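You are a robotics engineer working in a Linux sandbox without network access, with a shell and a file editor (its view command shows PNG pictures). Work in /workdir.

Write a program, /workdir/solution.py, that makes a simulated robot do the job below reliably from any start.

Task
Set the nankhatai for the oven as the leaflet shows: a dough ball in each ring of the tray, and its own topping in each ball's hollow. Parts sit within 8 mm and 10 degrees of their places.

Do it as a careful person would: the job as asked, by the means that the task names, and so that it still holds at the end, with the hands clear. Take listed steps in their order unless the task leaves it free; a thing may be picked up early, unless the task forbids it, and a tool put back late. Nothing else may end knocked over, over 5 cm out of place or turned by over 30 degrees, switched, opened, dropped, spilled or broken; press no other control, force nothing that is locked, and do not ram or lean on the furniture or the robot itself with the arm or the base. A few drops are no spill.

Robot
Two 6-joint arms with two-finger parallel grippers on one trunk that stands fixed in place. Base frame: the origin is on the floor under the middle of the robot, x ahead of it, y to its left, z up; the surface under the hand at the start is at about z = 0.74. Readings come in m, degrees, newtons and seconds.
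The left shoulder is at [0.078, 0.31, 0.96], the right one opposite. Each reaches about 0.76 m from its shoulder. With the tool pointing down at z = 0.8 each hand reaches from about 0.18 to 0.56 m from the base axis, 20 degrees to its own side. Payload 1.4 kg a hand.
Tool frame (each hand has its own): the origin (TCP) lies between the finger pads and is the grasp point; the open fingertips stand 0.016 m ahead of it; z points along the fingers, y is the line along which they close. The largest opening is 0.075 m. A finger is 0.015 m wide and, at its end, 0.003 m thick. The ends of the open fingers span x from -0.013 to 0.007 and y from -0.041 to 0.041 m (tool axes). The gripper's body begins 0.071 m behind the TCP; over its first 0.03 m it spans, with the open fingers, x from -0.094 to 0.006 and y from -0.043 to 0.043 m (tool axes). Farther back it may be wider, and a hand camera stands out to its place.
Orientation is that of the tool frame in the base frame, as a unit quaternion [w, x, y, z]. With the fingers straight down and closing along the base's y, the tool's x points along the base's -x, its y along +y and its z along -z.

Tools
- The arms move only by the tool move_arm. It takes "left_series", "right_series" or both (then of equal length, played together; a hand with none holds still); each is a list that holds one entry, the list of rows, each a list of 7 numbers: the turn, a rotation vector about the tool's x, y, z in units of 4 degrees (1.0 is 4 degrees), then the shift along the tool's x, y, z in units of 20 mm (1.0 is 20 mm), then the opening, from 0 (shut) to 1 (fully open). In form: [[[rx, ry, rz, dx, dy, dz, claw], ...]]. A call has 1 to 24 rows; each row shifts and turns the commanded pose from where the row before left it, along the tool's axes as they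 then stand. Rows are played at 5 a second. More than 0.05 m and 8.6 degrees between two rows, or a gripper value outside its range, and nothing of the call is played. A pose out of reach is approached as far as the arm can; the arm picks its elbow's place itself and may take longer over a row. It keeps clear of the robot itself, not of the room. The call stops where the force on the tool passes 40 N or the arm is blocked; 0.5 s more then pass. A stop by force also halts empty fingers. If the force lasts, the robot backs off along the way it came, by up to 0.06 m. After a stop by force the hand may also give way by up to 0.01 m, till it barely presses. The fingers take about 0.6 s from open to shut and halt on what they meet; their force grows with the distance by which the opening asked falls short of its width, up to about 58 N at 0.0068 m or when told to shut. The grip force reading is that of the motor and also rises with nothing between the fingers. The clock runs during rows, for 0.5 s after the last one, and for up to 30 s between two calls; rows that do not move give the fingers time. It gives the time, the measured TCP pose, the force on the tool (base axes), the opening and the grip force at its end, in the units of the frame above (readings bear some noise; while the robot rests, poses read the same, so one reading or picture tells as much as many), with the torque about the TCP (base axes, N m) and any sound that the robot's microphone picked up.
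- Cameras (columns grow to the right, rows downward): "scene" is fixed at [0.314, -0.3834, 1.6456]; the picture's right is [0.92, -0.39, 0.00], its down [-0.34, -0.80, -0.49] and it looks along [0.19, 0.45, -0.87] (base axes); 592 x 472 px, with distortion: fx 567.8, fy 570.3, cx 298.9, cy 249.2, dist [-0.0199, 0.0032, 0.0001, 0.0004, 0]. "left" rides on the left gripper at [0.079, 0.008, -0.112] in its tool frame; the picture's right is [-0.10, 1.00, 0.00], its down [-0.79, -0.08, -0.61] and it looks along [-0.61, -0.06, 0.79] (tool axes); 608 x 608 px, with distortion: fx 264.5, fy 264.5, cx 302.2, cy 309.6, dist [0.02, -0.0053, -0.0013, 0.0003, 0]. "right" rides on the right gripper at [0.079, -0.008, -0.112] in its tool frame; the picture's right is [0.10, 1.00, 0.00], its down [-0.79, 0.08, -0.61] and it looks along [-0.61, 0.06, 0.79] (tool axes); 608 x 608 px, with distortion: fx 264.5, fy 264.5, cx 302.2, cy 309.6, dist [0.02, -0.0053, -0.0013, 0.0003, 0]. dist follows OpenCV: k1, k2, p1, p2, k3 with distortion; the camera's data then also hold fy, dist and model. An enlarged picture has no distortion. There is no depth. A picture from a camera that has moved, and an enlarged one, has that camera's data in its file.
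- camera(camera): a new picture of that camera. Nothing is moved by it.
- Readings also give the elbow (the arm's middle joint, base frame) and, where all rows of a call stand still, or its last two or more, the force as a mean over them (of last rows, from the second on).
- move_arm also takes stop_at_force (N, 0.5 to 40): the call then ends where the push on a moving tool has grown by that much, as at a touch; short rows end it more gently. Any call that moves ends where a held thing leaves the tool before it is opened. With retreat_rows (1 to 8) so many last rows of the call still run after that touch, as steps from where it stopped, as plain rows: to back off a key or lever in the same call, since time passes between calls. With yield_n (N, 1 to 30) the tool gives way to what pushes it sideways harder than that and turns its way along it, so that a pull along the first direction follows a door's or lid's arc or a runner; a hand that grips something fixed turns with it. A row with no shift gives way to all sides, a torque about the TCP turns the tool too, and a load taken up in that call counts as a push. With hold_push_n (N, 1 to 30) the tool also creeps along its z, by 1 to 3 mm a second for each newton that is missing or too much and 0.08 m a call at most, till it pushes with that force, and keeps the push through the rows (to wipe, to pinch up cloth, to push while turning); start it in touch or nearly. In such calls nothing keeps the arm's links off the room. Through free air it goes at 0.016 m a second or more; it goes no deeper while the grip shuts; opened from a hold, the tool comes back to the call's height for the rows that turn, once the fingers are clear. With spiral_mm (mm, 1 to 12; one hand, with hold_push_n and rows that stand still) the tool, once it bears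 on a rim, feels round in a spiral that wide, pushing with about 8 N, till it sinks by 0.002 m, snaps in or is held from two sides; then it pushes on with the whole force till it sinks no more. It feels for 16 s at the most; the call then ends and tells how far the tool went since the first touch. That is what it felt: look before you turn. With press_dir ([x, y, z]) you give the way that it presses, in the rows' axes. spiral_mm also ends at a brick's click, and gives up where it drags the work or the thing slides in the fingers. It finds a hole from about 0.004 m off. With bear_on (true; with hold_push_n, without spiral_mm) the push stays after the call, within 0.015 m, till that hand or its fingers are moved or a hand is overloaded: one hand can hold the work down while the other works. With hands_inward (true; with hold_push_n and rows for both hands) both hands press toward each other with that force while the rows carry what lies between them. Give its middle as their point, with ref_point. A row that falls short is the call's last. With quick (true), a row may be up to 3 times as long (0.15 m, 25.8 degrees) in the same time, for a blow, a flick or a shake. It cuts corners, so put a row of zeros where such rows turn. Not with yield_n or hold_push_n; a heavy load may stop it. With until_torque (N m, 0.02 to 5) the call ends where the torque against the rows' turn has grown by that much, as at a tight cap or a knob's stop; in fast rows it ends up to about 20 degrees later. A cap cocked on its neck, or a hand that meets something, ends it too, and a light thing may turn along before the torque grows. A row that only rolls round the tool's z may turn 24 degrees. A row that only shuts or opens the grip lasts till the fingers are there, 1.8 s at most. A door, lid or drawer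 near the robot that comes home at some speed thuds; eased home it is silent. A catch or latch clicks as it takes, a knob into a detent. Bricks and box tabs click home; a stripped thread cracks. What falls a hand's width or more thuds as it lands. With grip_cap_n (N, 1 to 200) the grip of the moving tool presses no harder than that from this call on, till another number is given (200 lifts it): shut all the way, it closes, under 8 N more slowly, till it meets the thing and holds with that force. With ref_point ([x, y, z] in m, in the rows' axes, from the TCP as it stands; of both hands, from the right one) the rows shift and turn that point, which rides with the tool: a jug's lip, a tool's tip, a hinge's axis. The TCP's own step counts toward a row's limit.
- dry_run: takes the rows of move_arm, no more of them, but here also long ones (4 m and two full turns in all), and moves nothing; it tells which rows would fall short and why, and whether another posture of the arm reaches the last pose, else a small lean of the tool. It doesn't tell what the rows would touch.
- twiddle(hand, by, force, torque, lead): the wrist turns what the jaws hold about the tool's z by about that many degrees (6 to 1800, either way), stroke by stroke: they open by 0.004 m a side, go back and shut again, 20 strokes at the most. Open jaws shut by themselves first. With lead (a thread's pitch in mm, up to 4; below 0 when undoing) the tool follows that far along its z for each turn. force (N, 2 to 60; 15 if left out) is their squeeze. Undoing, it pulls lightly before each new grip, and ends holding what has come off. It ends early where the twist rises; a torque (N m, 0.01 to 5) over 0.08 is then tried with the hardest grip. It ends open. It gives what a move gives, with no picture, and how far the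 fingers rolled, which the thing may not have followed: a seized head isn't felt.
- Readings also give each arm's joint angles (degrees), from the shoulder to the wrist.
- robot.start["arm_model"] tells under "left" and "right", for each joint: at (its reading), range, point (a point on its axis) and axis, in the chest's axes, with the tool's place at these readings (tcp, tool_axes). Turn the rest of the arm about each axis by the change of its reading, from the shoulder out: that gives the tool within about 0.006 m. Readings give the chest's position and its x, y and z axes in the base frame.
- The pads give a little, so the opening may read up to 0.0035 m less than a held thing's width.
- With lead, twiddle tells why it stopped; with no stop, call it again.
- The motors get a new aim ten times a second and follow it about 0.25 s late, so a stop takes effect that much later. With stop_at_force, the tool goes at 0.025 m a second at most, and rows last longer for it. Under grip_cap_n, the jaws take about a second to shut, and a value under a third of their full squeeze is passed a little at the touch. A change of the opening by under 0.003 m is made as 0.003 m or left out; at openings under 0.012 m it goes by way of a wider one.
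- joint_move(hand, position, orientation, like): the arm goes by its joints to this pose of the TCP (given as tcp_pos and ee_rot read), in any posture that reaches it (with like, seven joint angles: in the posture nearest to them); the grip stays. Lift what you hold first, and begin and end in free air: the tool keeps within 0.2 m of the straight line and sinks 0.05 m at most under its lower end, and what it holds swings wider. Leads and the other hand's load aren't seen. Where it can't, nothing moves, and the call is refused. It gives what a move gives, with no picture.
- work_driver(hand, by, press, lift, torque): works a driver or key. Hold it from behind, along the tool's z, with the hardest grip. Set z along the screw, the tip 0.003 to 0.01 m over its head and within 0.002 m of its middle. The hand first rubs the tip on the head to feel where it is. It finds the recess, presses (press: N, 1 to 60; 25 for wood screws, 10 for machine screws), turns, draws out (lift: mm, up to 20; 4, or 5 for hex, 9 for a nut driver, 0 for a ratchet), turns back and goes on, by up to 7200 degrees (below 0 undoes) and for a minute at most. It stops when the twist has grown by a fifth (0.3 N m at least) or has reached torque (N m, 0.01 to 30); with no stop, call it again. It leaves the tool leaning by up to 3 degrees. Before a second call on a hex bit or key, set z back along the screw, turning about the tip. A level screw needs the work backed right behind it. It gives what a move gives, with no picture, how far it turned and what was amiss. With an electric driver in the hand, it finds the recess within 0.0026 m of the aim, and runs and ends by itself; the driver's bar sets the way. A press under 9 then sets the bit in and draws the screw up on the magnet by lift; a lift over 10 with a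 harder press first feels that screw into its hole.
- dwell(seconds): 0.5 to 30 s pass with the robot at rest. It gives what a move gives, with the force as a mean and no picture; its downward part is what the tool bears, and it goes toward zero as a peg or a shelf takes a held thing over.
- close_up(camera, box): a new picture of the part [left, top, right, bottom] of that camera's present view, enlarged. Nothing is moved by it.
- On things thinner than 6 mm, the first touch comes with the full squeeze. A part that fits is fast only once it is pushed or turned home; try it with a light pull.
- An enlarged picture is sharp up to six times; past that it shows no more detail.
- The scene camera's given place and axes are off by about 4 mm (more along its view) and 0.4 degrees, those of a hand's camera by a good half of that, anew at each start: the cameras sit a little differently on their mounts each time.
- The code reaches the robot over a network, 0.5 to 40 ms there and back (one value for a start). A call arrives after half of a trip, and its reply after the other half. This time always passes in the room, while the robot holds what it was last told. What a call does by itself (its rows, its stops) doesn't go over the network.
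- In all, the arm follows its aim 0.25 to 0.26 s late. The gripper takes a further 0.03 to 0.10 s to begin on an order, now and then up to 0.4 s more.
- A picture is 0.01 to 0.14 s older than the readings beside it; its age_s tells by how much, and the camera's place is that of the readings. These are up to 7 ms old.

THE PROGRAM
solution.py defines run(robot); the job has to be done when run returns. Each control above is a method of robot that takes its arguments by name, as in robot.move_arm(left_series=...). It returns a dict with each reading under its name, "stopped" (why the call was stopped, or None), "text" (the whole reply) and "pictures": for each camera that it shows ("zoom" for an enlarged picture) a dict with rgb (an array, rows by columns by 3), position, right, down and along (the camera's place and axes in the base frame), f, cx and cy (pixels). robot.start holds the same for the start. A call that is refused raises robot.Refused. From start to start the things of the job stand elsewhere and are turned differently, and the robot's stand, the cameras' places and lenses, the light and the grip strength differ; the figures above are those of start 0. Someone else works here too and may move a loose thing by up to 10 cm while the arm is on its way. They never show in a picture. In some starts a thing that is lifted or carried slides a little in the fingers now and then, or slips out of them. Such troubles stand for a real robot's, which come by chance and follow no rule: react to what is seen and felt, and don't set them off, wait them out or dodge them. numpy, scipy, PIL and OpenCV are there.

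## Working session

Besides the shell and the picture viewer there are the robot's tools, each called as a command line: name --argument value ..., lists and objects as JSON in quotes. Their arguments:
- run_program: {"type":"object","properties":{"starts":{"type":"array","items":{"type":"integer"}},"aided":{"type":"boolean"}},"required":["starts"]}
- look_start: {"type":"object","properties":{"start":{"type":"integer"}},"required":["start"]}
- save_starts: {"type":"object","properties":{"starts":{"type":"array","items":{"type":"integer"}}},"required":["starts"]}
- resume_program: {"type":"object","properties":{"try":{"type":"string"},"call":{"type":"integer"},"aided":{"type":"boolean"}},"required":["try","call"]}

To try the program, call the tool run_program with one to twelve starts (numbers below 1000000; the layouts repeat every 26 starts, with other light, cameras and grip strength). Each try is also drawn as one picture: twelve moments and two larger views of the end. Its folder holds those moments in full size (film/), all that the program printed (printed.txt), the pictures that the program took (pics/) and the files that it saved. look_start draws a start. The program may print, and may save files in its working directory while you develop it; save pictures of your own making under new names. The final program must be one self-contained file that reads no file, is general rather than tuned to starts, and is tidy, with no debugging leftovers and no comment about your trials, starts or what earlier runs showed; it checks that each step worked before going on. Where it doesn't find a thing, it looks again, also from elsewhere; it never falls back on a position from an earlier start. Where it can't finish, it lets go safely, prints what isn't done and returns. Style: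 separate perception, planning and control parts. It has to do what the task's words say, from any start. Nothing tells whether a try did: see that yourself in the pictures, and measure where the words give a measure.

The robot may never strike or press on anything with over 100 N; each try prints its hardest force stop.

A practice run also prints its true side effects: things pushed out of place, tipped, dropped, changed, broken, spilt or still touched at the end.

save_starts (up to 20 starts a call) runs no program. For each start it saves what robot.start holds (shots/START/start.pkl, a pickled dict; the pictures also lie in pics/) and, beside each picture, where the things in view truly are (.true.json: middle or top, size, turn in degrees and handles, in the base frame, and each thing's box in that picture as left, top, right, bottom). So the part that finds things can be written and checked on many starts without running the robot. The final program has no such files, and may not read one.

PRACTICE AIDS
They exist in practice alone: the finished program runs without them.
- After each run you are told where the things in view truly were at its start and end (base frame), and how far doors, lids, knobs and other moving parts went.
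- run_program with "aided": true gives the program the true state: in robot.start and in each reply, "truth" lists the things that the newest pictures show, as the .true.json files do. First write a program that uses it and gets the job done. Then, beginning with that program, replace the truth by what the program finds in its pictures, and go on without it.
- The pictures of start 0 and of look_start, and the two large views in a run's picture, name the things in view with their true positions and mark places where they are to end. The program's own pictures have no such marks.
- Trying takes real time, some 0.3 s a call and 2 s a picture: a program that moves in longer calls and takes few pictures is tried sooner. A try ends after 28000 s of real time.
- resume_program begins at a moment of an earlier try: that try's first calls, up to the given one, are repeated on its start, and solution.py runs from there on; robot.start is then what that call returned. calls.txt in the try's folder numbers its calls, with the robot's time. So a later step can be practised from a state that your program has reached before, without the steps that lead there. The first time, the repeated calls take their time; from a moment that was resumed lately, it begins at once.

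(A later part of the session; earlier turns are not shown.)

View /workdir/viz/a.png

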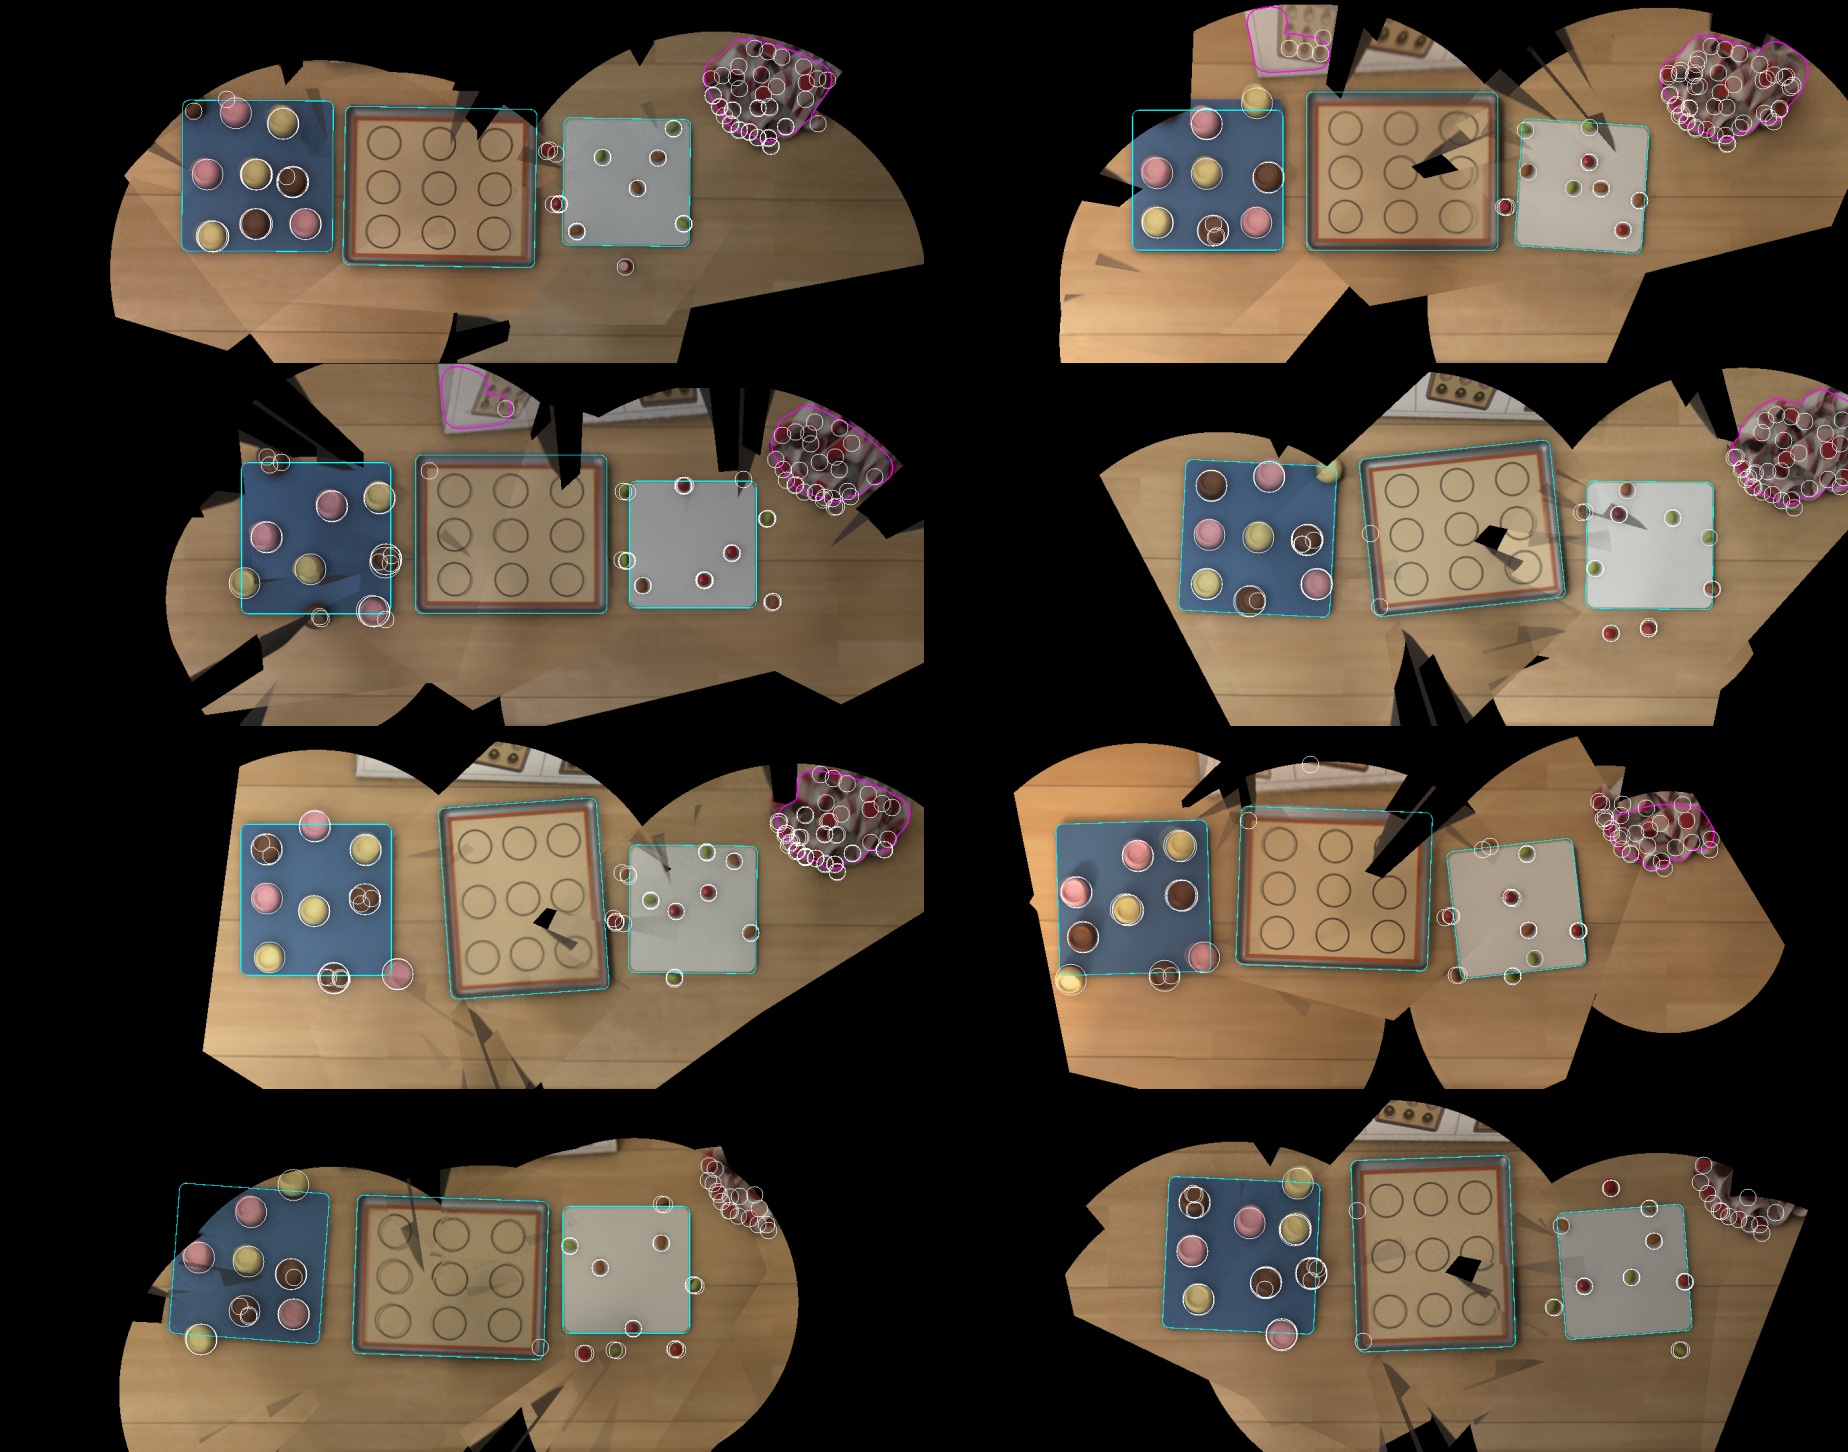

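```bash
cd /workdir; ls; ls src dev; wc -l src/*; cat build.sh; cat src/a_base.py src/b_shapes.py
```

```text
__pycache__
build.sh
dev
mont.py
pics
runs
shots
solution.py
src
start0
stats.py
viz
dev:
ak.py
cal1.pkl
cal10.pkl
cal2.pkl
calb1.pkl
calb18.pkl
col1.py
col2.py
common.py
data.py
exp1.py
exp2.py
exp3.py
exp4.py
exp5.py
exp6.py
fine.py
fit1.py
fit2.py
fit3.py
fit4.py
fit5.py
fit6.py
fitshape.py
fric.py
kin.py
lin.pkl
look3.py
outl.py
pnp.py
reach.py
t5.py
t5b.py
t5c.py
t_fit.py
t_moves.py
t_outl.py
t_over.py
t_rings.py
t_steps.py
tips.py
tips2.py
tr_all.py
traced.pkl
traygeo.py
util.py
v1.py
v2.py
v3.py
v4.py
v5.py
v6.py

src:
a_base.py
b_shapes.py
c_model.py
d_percept.py
d_percept2.py
d_percept3.py
f_plan.py
g_control.py
  116 src/a_base.py
   64 src/b_shapes.py
  119 src/c_model.py
  170 src/d_percept.py
  230 src/d_percept2.py
  131 src/d_percept3.py
  131 src/f_plan.py
  126 src/g_control.py
 1087 total
#!/bin/bash
# usage: build.sh [extra files appended]
cd /workdir; cat src/*.py "$@" > solution.py; python -m py_compile solution.py && wc -l solution.py
"""Sets nankhatai for the oven: a dough ball in each ring of the tray, then a topping in each hollow.

Parts, in order: geometry and known shapes, arm model, perception, planning, control, the job.
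Lengths are in metres and angles in radians; poses are 4 x 4 matrices in the base frame.
"""
from dataclasses import dataclass, field

import cv2
import numpy as np
from scipy.optimize import least_squares
from scipy.spatial.transform import Rotation

MM = 0.001
DEG = np.pi / 180
UP = np.array([0.0, 0.0, 1.0])


# ======================================================================================
# Geometry
# ======================================================================================

def turn(axis, angle):
    """Rotation matrices about one coordinate axis."""
    i, j = [(1, 2), (2, 0), (0, 1)][axis]
    matrix = np.zeros(np.shape(angle) + (3, 3))
    matrix[..., axis, axis] = 1
    matrix[..., i, i] = matrix[..., j, j] = np.cos(angle)
    matrix[..., j, i] = np.sin(angle)
    matrix[..., i, j] = -np.sin(angle)
    return matrix


def spin(vector):
    """Rotation matrices of rotation vectors."""
    vector = np.array(vector, float)
    return Rotation.from_rotvec(vector.reshape(-1, 3)).as_matrix().reshape(vector.shape + (3,))


def rotation_between(start, end):
    """Rotation vectors (base axes) that turn the poses `start` into the poses `end`."""
    relative = end[..., :3, :3] @ np.swapaxes(start[..., :3, :3], -1, -2)
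    return Rotation.from_matrix(relative.reshape(-1, 3, 3)).as_rotvec().reshape(relative.shape[:-1])


def frame(rotation=np.eye(3), position=(0.0, 0.0, 0.0)):
    pose = np.zeros(np.broadcast_shapes(np.shape(rotation)[:-2], np.shape(position)[:-1]) + (4, 4))
    pose[..., :3, :3], pose[..., :3, 3], pose[..., 3, 3] = rotation, position, 1
    return pose


def inverse(pose):
    back = np.swapaxes(pose[..., :3, :3], -1, -2)
    return frame(back, -(back @ pose[..., :3, 3:])[..., 0])


def apply(pose, points):
    """Points of a pose's frame in the outer frame: many points for each pose, or one point."""
    points = np.asarray(points, float)
    if points.ndim == 1:
        return pose[..., :3, :3] @ points + pose[..., :3, 3]
    offset = pose[:3, 3] if pose.ndim == 2 else pose[..., None, :3, 3]
    return points @ np.swapaxes(pose[..., :3, :3], -1, -2) + offset


def shifted(pose, offset):
    return frame(pose[..., :3, :3], pose[..., :3, 3] + offset)


def nudged(pose, change):
    """The pose shifted by change[:3] and turned about its own origin by change[3:], in base axes."""
    return frame(spin(change[3:]) @ pose[:3, :3], pose[:3, 3] + change[:3])


def difference(start, end):
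    """The six numbers by which `nudged` takes `start` to `end`."""
    return np.concatenate([end[..., :3, 3] - start[..., :3, 3], rotation_between(start, end)], -1)


def length(vectors):
    return np.linalg.norm(vectors, axis=-1)


def unit(vectors):
    return vectors / np.maximum(length(vectors), 1e-12)[..., None]


def heading(angle):
    return np.stack([np.cos(angle), np.sin(angle), np.zeros_like(angle)], -1)


def bearing(vector):
    return np.arctan2(vector[..., 1], vector[..., 0])


def wrap(angle, period=2 * np.pi):
    return (angle + period / 2) % period - period / 2


def tilt(pose):
    return np.arccos(np.clip(pose[..., 2, 2], -1, 1))


def at_height(eye, point, z):
    """Where the ray from an eye through a point is at this height."""
    return eye + (point - eye) * (z - eye[2]) / (point[2] - eye[2])


def combinations(*values):
    """Every combination of the given values, as one flat array for each argument."""
    return [grid.ravel() for grid in np.meshgrid(*values, indexing="ij")]


def hand_rotation(yaw, pitch, roll=0.0):
    """Fingers down, leaning toward the heading `yaw` by `pitch`; `roll` slopes the closing line."""
    return turn(2, yaw) @ turn(0, roll) @ turn(1, -np.asarray(pitch)) @ np.diag([-1.0, 1.0, -1.0])



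# ======================================================================================
# Known shapes, and what the leaflet asks for
# ======================================================================================

TABLE_Z, LINER_Z, BOARD_Z, RIM_Z = 0.740, 0.744, 0.748, 0.753
TRAY_SIZE, LINER_SIZE = np.array([0.29, 0.24]), np.array([0.2644, 0.2152])
RING_RADIUS = 0.0249
# Ring centres in the tray's frame, far row first; x runs along the rows, to the right.
RINGS = np.array([[0.08505 * column, 0.06805 * row, 0.0] for row in (1, 0, -1) for column in (-1, 0, 1)])
# The leaflet's steps: what goes into which row. Nuts lie along the row, narrow end to the right.
STEPS = [("cardamom", 0), ("rose", 1), ("cocoa", 2), ("almond", 0), ("cherry", 1), ("pistachio", 2)]


@dataclass(eq=False)
class Shape:
    """A part as a stack of level rings round its middle, right way up; x points to a nut's narrow end."""

    rings: np.ndarray           # ring, corner, coordinate
    is_round: bool
    grip_axes: list             # lines along which it can be pinched, each with the angle it may be off by

    def __post_init__(self):
        self.corners = self.rings.reshape(-1, 3)
        self.radius = length(self.corners).max()
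        self.height = np.ptp(self.corners[:, 2])
        closed = np.concatenate([self.rings[:1] * [0, 0, 1], self.rings, self.rings[-1:] * [0, 0, 1]])
        closed = np.concatenate([closed, closed[:, :1]], 1)
        self.skin = cv2.resize(closed, (20 * int(self.radius / MM), 24 * len(closed))).reshape(-1, 3)


def turned_rings(profile, corners):
    spokes = heading(np.linspace(0, 2 * np.pi, corners, endpoint=False))
    return MM * np.array([radius * spokes + z * UP for radius, z in profile])


def nut_rings(size, taper):
    x, y, _ = heading(np.linspace(0, 2 * np.pi, 20, endpoint=False)).T
    y = y * (1 - taper * x)
    levels = [(0.54, -1), (0.868, -0.69), (1, -0.19), (0.932, 0.4), (0.652, 0.836), (0.24, 1)]
    return MM * np.array(size) / 2 * [np.column_stack([s * x, s * y / y.max(), z + 0 * x]) for s, z in levels]


ALL_ROUND = [(axis, 4 * DEG) for axis in heading(np.linspace(0, np.pi, 24, endpoint=False))]
NUT_AXES = [(np.eye(3)[0], 8 * DEG), (np.eye(3)[1], 8 * DEG), (np.eye(3)[2], 8 * DEG)]
BALL = Shape(turned_rings([(17, -8.5), (19.7, -6.7), (20.7, -2.65), (20.3, 2.35), (18.5, 6.4), (15.9, 8.5)], 48),
             True, ALL_ROUND)
HOLLOW_RADII, HOLLOW_DEPTH = (12.5 * MM, 15.5 * MM), 3 * MM
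CHERRY = Shape(turned_rings([(6.9, -7), (9, -3.95), (9, 1.05), (6.35, 5.55), (2.25, 7)], 24),
               True, ALL_ROUND + 4 * [(UP, 4 * DEG)])
# The cherry's two sharp edges: radius, height, and how steeply the faces on either side of it look up.
CHERRY_CREASES = [(6.9 * MM, -7 * MM, -90 * DEG, -35 * DEG), (6.35 * MM, 5.55 * MM, 30 * DEG, 71 * DEG)]
SHAPES = {"cardamom": BALL, "rose": BALL, "cocoa": BALL, "cherry": CHERRY,
          "almond": Shape(nut_rings((23.4, 13.85, 8.9), 0.28), False, NUT_AXES),
          "pistachio": Shape(nut_rings((20.2, 11.45, 10.0), 0.105), False, NUT_AXES)}

# Each material's colours, as a stretch of (log red/green, log green/blue) counted from the liner's.
TINTS = {"liner": [(-0.01, -0.02), (0.03, 0.04)], "wood": [(0.04, -0.02), (0.15, 0.18)],
         "grey": [(-0.14, -0.27), (-0.04, -0.11)], "blue": [(-0.47, -0.55), (-0.32, -0.47)],
         "cardamom": [(-0.10, 0.05), (0.03, 0.30)], "rose": [(0.17, -0.30), (0.36, -0.29)],
         "cocoa": [(0.13, -0.11), (0.30, 0.12)], "almond": [(0.29, 0.12), (0.39, 0.40)],
         "cherry": [(0.60, -0.20), (1.60, -0.33)], "pistachio": [(-0.17, 0.36), (-0.27, 0.75)]}
BROWNS = {"almond", "cocoa"}    # their colours overlap, so size tells them apart
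```

```bash
cd /workdir; cat src/c_model.py src/d_percept.py
```

```text
# ======================================================================================
# Arm model
# ======================================================================================

JOINT_LIMITS = DEG * np.array([[-148, -88, 2, -88, 2, -118], [173, 118, 175, 88, 178, 118]])
SHOULDER_OFFSET, UPPER_ARM, FOREARM, FOREARM_OFFSET, WRIST_LINK = 0.02, 0.264, 0.245, 0.06, 0.0741
WRIST_TO_TOOL = np.array([0.044, 0.0, 0.1663])
LEAST_ELBOW = 33 * DEG      # with a straighter elbow the hand is no longer where it is read
GEAR_PLAY = 0.16 * DEG
OPEN = 0.075
FINGERTIP = np.array([0.0, 0.0, 0.016])
CAMERA_MOUNTS = {"left": frame(spin([-0.4963, -0.5472, 1.6009]), [0.0798, 0.0078, -0.1131]),
                 "right": frame(spin([-0.5336, -0.4834, 1.4151]), [0.0793, -0.0076, -0.1114])}

# What the readings may be wrong by, as (expected, spread): joint zeros, sag per N m, gear play,
# slack that gravity takes up, the camera's mount and the arm's foot.
ARM_ERRORS = {
    "zero": (np.zeros(6), DEG * np.array([1.5, 2, 2, 3, 2, 3])),
    "sag": (DEG * np.array([0, 0.04, 0.02, 0.24, 0.22, 0]), DEG * np.array([0, 0.03, 0.05, 0.15, 0.2, 0])),
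    "play": (DEG * np.array([-0.15, -0.05, 0, -0.01, -0.04, -0.03]), DEG * np.full(6, 0.04)),
    "slack": (DEG * np.array([0, 0, 0, 0.11, 0.11, 0]), DEG * np.array([0, 0, 0, 0.05, 0.05, 0])),
    "mount": (np.zeros(6), np.r_[[4 * MM] * 3, [0.3 * DEG] * 3]),
    "foot": (np.zeros(6), np.r_[[15 * MM] * 3, [1.5 * DEG] * 3]),
}


class ArmModel:
    """Kinematics of one arm, with the errors of its readings as far as they have been measured."""

    def __init__(self, side):
        self.sign = -1 if side == "left" else 1
        self.foot = np.array([0.06, -0.3 * self.sign, 0.96])
        self.nominal_mount = CAMERA_MOUNTS[side]
        self.sightings = []
        self._set_errors(np.zeros(6 * len(ARM_ERRORS)))

    def forward(self, joints):
        """The tool's pose of an arm without errors."""
        swing, upper = self.sign * joints[..., 0], joints[..., 1]
        fore = upper + joints[..., 2]
        wrist = fore + joints[..., 3]
        out = (SHOULDER_OFFSET + UPPER_ARM * np.sin(upper) + FOREARM * np.sin(fore)
               - FOREARM_OFFSET * np.cos(fore) + WRIST_LINK * np.sin(wrist))
        up = (UPPER_ARM * np.cos(upper) + FOREARM * np.cos(fore) + FOREARM_OFFSET * np.sin(fore)
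              + WRIST_LINK * np.cos(wrist))
        rotation = (turn(2, swing) @ turn(1, wrist) @ turn(0, self.sign * (joints[..., 4] - np.pi / 2))
                    @ turn(2, self.sign * joints[..., 5]))
        centre = self.foot + np.stack([out * np.cos(swing), out * np.sin(swing), up], -1)
        return frame(rotation, centre + rotation @ WRIST_TO_TOOL)

    def backward(self, pose, least_elbow=0.0):
        """Joints of an arm without errors; for a pose that is too far, those that come nearest."""
        centre = apply(pose, -WRIST_TO_TOOL) - self.foot
        swing = bearing(centre)
        local = turn(2, -swing) @ pose[..., :3, :3]
        wrist = np.arctan2(local[..., 0, 2], local[..., 2, 2]) % (2 * np.pi)
        out = length(centre[..., :2]) - SHOULDER_OFFSET - WRIST_LINK * np.sin(wrist)
        up = centre[..., 2] - WRIST_LINK * np.cos(wrist)
        link, crook = np.hypot(FOREARM, FOREARM_OFFSET), np.arctan2(FOREARM_OFFSET, FOREARM)
        bend = np.arccos(np.clip((out ** 2 + up ** 2 - UPPER_ARM ** 2 - link ** 2) / (2 * UPPER_ARM * link), -1, 1))
        bend = np.maximum(bend, least_elbow - crook)
        upper = np.arctan2(out, up) - np.arctan2(link * np.sin(bend), UPPER_ARM + link * np.cos(bend))
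        return np.stack([self.sign * swing, upper, bend + crook, wrist - upper - bend - crook,
                         np.pi / 2 - self.sign * np.arcsin(np.clip(local[..., 1, 2], -1, 1)),
                         self.sign * np.arctan2(local[..., 1, 0], local[..., 1, 1])], -1)

    def tool_pose(self, joints, play):
        """Where the fingers really are when these joints are read."""
        return self._base @ self.forward(joints + self._joint_errors(joints, play))

    def camera_pose(self, joints, play):
        return self.tool_pose(joints, play) @ self.mount

    def joints_for(self, pose, play=0.0):
        """The joint readings at which the fingers really have this pose."""
        real = self.backward(inverse(self._base) @ pose, 22 * DEG)
        joints = real - self._joint_errors(real, play)
        return real - self._joint_errors(joints, play)

    def reach_margin(self, pose):
        """By what angle the arm stays inside its ranges at this pose; negative if it cannot get there."""
        real, read = self.backward(pose), self.joints_for(pose)
        ranges = np.minimum(np.minimum(real, read) - JOINT_LIMITS[0], JOINT_LIMITS[1] - np.maximum(real, read))
        return np.minimum(ranges.min(-1) - 3 * DEG,
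                          np.minimum(real[..., 2] - LEAST_ELBOW, read[..., 2] - LEAST_ELBOW + 7 * DEG))

    def learn(self, joints, play, camera, covariance):
        """Refits the errors to one more sighting: a camera pose that was measured at these joints."""
        covariance = covariance + np.diag(np.r_[[0.25 * MM] * 3, [0.04 * DEG] * 3] ** 2)
        self.sightings.append((joints, play, camera, np.linalg.inv(np.linalg.cholesky(covariance))))
        joints, play, cameras, weights = map(np.array, zip(*self.sightings))

        def misfit(errors):
            self._set_errors(errors)
            off = (weights @ difference(self.camera_pose(joints, play), cameras)[..., None])[..., 0]
            size = np.maximum((off ** 2).sum(1, keepdims=True) / 30, 1e-9)
            return np.r_[(off * np.sqrt(np.log1p(size) / size if len(off) > 6 else 1)).ravel(), errors]

        self._set_errors(least_squares(misfit, self._errors, max_nfev=30).x)

    def _set_errors(self, errors):
        self._errors = errors
        self._error = {name: expected + spread * values
                       for (name, (expected, spread)), values in zip(ARM_ERRORS.items(), errors.reshape(-1, 6))}
        at_foot = frame(position=self.foot)
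        self._base = nudged(at_foot, self._error["foot"]) @ inverse(at_foot)
        self.mount = nudged(self.nominal_mount, self._error["mount"])

    def _joint_errors(self, joints, play):
        upper, fore, wrist = np.moveaxis(np.cumsum(joints[..., 1:4], -1), -1, 0)
        torque = np.zeros_like(joints)
        torque[..., 4] = -0.65 * np.cos(joints[..., 4]) * np.cos(wrist)
        torque[..., 3] = (1.06 + 0.65 * np.sin(joints[..., 4])) * np.sin(wrist)
        torque[..., 2] = torque[..., 3] + 20.1 * (FOREARM * np.sin(fore) - FOREARM_OFFSET * np.cos(fore))
        torque[..., 1] = torque[..., 2] + 31.9 * UPPER_ARM * np.sin(upper)
        error = self._error
        return error["zero"] + error["sag"] * torque + error["play"] * play + error["slack"] * np.tanh(torque / 0.06)


# ======================================================================================
# Perception
# ======================================================================================

class Picture:
    """A picture together with its camera's pose."""

    def __init__(self, data, pose=None, cast=None):
        self.rgb = np.asarray(data["rgb"], np.float32)
        self.cast = cast        # the liner's tint as this camera sees it
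        self.focal = np.array([data["f"], data.get("fy", data["f"])])
        self.centre = np.array([data["cx"], data["cy"]])
        self.distortion = np.array(data.get("dist", np.zeros(5)), float)
        if pose is None:
            axes = np.array([data["right"], data["down"], data["along"]], float).T
            pose = frame(Rotation.from_matrix(axes).as_matrix(), data["position"])
        self.pose = pose

    def project(self, points):
        """Pixels (column, row) of points."""
        local = apply(inverse(self.pose), points)
        x, y = np.moveaxis(local[..., :2] / np.maximum(local[..., 2:], 1e-3), -1, 0)
        k1, k2, p1, p2, k3 = self.distortion
        r2 = np.minimum(x * x + y * y, 4)
        gain = 1 + r2 * (k1 + r2 * (k2 + r2 * k3))
        return self.centre + self.focal * np.stack([x * gain + 2 * p1 * x * y + p2 * (r2 + 2 * x * x),
                                                    y * gain + 2 * p2 * x * y + p1 * (r2 + 2 * y * y)], -1)

    def sample(self, points):
        """Colours at a two-dimensional array of points; black outside the picture."""
        return cv2.remap(self.rgb, self.project(points).astype(np.float32), None, cv2.INTER_LINEAR)

    @property
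    def eye(self):
        return self.pose[:3, 3]


class Grid:
    """Square cells over a part of the table; rows run along x and columns along y."""

    def __init__(self, low, high, cell=MM):
        self.low, self.cell = np.array(low, float), cell
        self.shape = tuple(np.ceil((np.array(high) - self.low) / cell).astype(int))

    def points(self, z):
        cells = np.stack(np.indices(self.shape), -1)
        return np.dstack([self.place(cells), np.full(self.shape, z)])

    def place(self, cells):
        return self.low + self.cell * np.asarray(cells)

    def cells(self, points):
        cells = np.rint((points[..., :2] - self.low) / self.cell).astype(int)
        return np.clip(cells[..., 0], 0, self.shape[0] - 1), np.clip(cells[..., 1], 0, self.shape[1] - 1)


def disc(radius):
    """A round kernel; the radius is in pixels."""
    steps = np.arange(-int(radius), int(radius) + 1)
    return (np.hypot(steps[:, None], steps) <= radius + 0.01).astype(np.uint8)


def band_mean(image, inner, outer):
    """The mean of an image over the ring between two radii (pixels) round every pixel."""
    steps = np.arange(-int(outer), int(outer) + 1)
    radius = np.hypot(steps[:, None], steps)
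    kernel = ((radius >= inner) & (radius <= outer)).astype(np.float32)
    return cv2.filter2D(image.astype(np.float32), -1, kernel / kernel.sum(), borderType=cv2.BORDER_CONSTANT)


def tray_pose(x, y, yaw):
    """The tray's frame on the liner. It looks alike after a half turn: its x is taken to the right."""
    return frame(turn(2, wrap(yaw + 100 * DEG, np.pi) - 100 * DEG), [x, y, LINER_Z])


def search_tray(picture, expected=None):
    """The rough pose of the tray by its printed rings, and how many of them show."""
    grid = Grid((0.28, -0.3), (0.76, 0.58))
    view = picture.sample(grid.points(LINER_Z))
    paper = cv2.morphologyEx(view, cv2.MORPH_CLOSE, disc(4))
    ink = np.clip(5 * (1 - view[..., 0] / (paper[..., 0] + 1)) - 0.5, 0, 1) * (paper[..., 0] > 1.15 * paper[..., 2])
    radius = RING_RADIUS / grid.cell
    rings = 3 * band_mean(ink, radius - 3, radius + 3) - 3 * band_mean(ink, radius + 5, radius + 10)
    rings = np.clip(cv2.GaussianBlur(cv2.dilate(rings, disc(5)), (0, 0), 3), 0, 0.6)[::2, ::2] / 0.6
    padded = np.pad(rings, 60)
    places = grid.points(LINER_Z)[::2, ::2]
    doubt = 0 if expected is None else (length(places - expected[:3, 3]) / 0.06) ** 2
    best = (-np.inf, 0, None)
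    for yaw in DEG * np.arange(-180, 0, 2):
        steps = 60 + np.rint(RINGS @ turn(2, yaw).T / (2 * grid.cell)).astype(int)
        count = sum(padded[i:i + rings.shape[0], j:j + rings.shape[1]] for i, j, _ in steps)
        score = count - doubt
        if expected is not None:
            score = score - (wrap(yaw - bearing(expected[:3, 0]), np.pi) / (15 * DEG)) ** 2
        cell = np.unravel_index(score.argmax(), score.shape)
        if score[cell] > best[0]:
            best = (score[cell], count[cell], tray_pose(*places[cell][:2], yaw))
    return best[2], best[1]


def trace_rings(picture, tray, reach):
    """Points on the printed rings, searched for within `reach` of where the tray's pose puts them.

    Gives their rays in the camera's frame, their rings' numbers and the pixels to a metre there.
    """
    offsets = np.linspace(-reach, reach, 41)
    spokes = heading(np.linspace(0, 2 * np.pi, 48, endpoint=False))
    lines = RINGS[:, None, None] + spokes[None, :, None] * (RING_RADIUS + offsets)[:, None]
    lines = apply(tray, lines.reshape(-1, len(offsets), 3))
    colours = picture.sample(lines)
    light = colours[..., 0] + colours[..., 1]
    inside, outside, darkest = light[:, :4].mean(1), light[:, -4:].mean(1), light.min(1)
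    paper = np.minimum(inside, outside)
    ink = np.maximum((0.75 * paper + 0.25 * darkest)[:, None] - light, 0) + 1e-9
    middle = ink @ offsets / ink.sum(1)
    spread = np.sqrt((ink * (offsets - middle[:, None]) ** 2).sum(1) / ink.sum(1))
    scale = length(picture.project(lines[:, -1]) - picture.project(lines[:, 0])) / (2 * reach)
    good = ((darkest < 0.8 * paper) & (abs(inside - outside) < 0.15 * paper) & (paper > 100)
            & (spread < np.hypot(0.9 * MM, 0.6 / np.maximum(scale, 1))) & (scale > 300)
            & (colours[:, 0, 0] > 1.15 * colours[:, 0, 2]))
    points = lines[:, 0] + (lines[:, -1] - lines[:, 0]) * ((middle + reach) / (2 * reach))[:, None]
    return apply(inverse(picture.pose), points[good]), np.nonzero(good)[0] // len(spokes), scale[good]


def fit_rings(picture, tray, camera_doubt, reaches=(8 * MM, 8 * MM, 4 * MM, 3 * MM)):
    """The camera's pose that makes the picture show the rings on `tray`, with its covariance, or None.

    `camera_doubt` gives six spreads by which the picture's own pose may be off.
    """
    given, change = picture.pose, np.zeros(6)
    centres = apply(tray, RINGS)
    for reach in reaches:
        picture.pose = nudged(given, change * camera_doubt)
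        rays, numbers, scale = trace_rings(picture, tray, reach)
        picture.pose = given
        if len(rays) < 50:
            return None

        def misfit(trial):
            camera = nudged(given, trial * camera_doubt)
            way = rays @ camera[:3, :3].T
            points = camera[:3, 3] + way * ((LINER_Z - camera[2, 3]) / way[:, 2:])
            return np.r_[(length(points - centres[numbers]) - RING_RADIUS) * scale / 0.4, trial]

        fit = least_squares(misfit, change, loss="soft_l1")
        change = fit.x
    if np.median(abs(fit.fun)) > 0.8 or (np.bincount(numbers) >= 8).sum() < 3:
        return None
    return nudged(given, change * camera_doubt), np.linalg.inv(fit.jac.T @ fit.jac) * np.outer(camera_doubt, camera_doubt)


def sight_camera(picture, tray):
    """The pose of a camera that may be some degrees off, measured on the rings of the tray."""
    seen, count = search_tray(picture, tray)
    if count < 2.5:
        return None
    if seen[:3, 0] @ tray[:3, 0] < 0:
        seen = seen @ frame(turn(2, np.pi))
    picture.pose = tray @ inverse(seen) @ picture.pose
    return fit_rings(picture, tray, np.r_[[40 * MM] * 3, [8 * DEG] * 3])


def measure_tray(picture, guess):
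    """The tray's pose as a well-placed camera sees it near a guess, or None."""
    fit = fit_rings(picture, guess, np.r_[[10 * MM] * 2, 3 * MM, [0.3 * DEG] * 2, 3 * DEG])
    if fit is None:
        return None
    seen = picture.pose @ inverse(fit[0]) @ guess
    return frame(turn(2, bearing(seen[:3, 0])), at_height(picture.eye, seen[:3, 3], LINER_Z))
```

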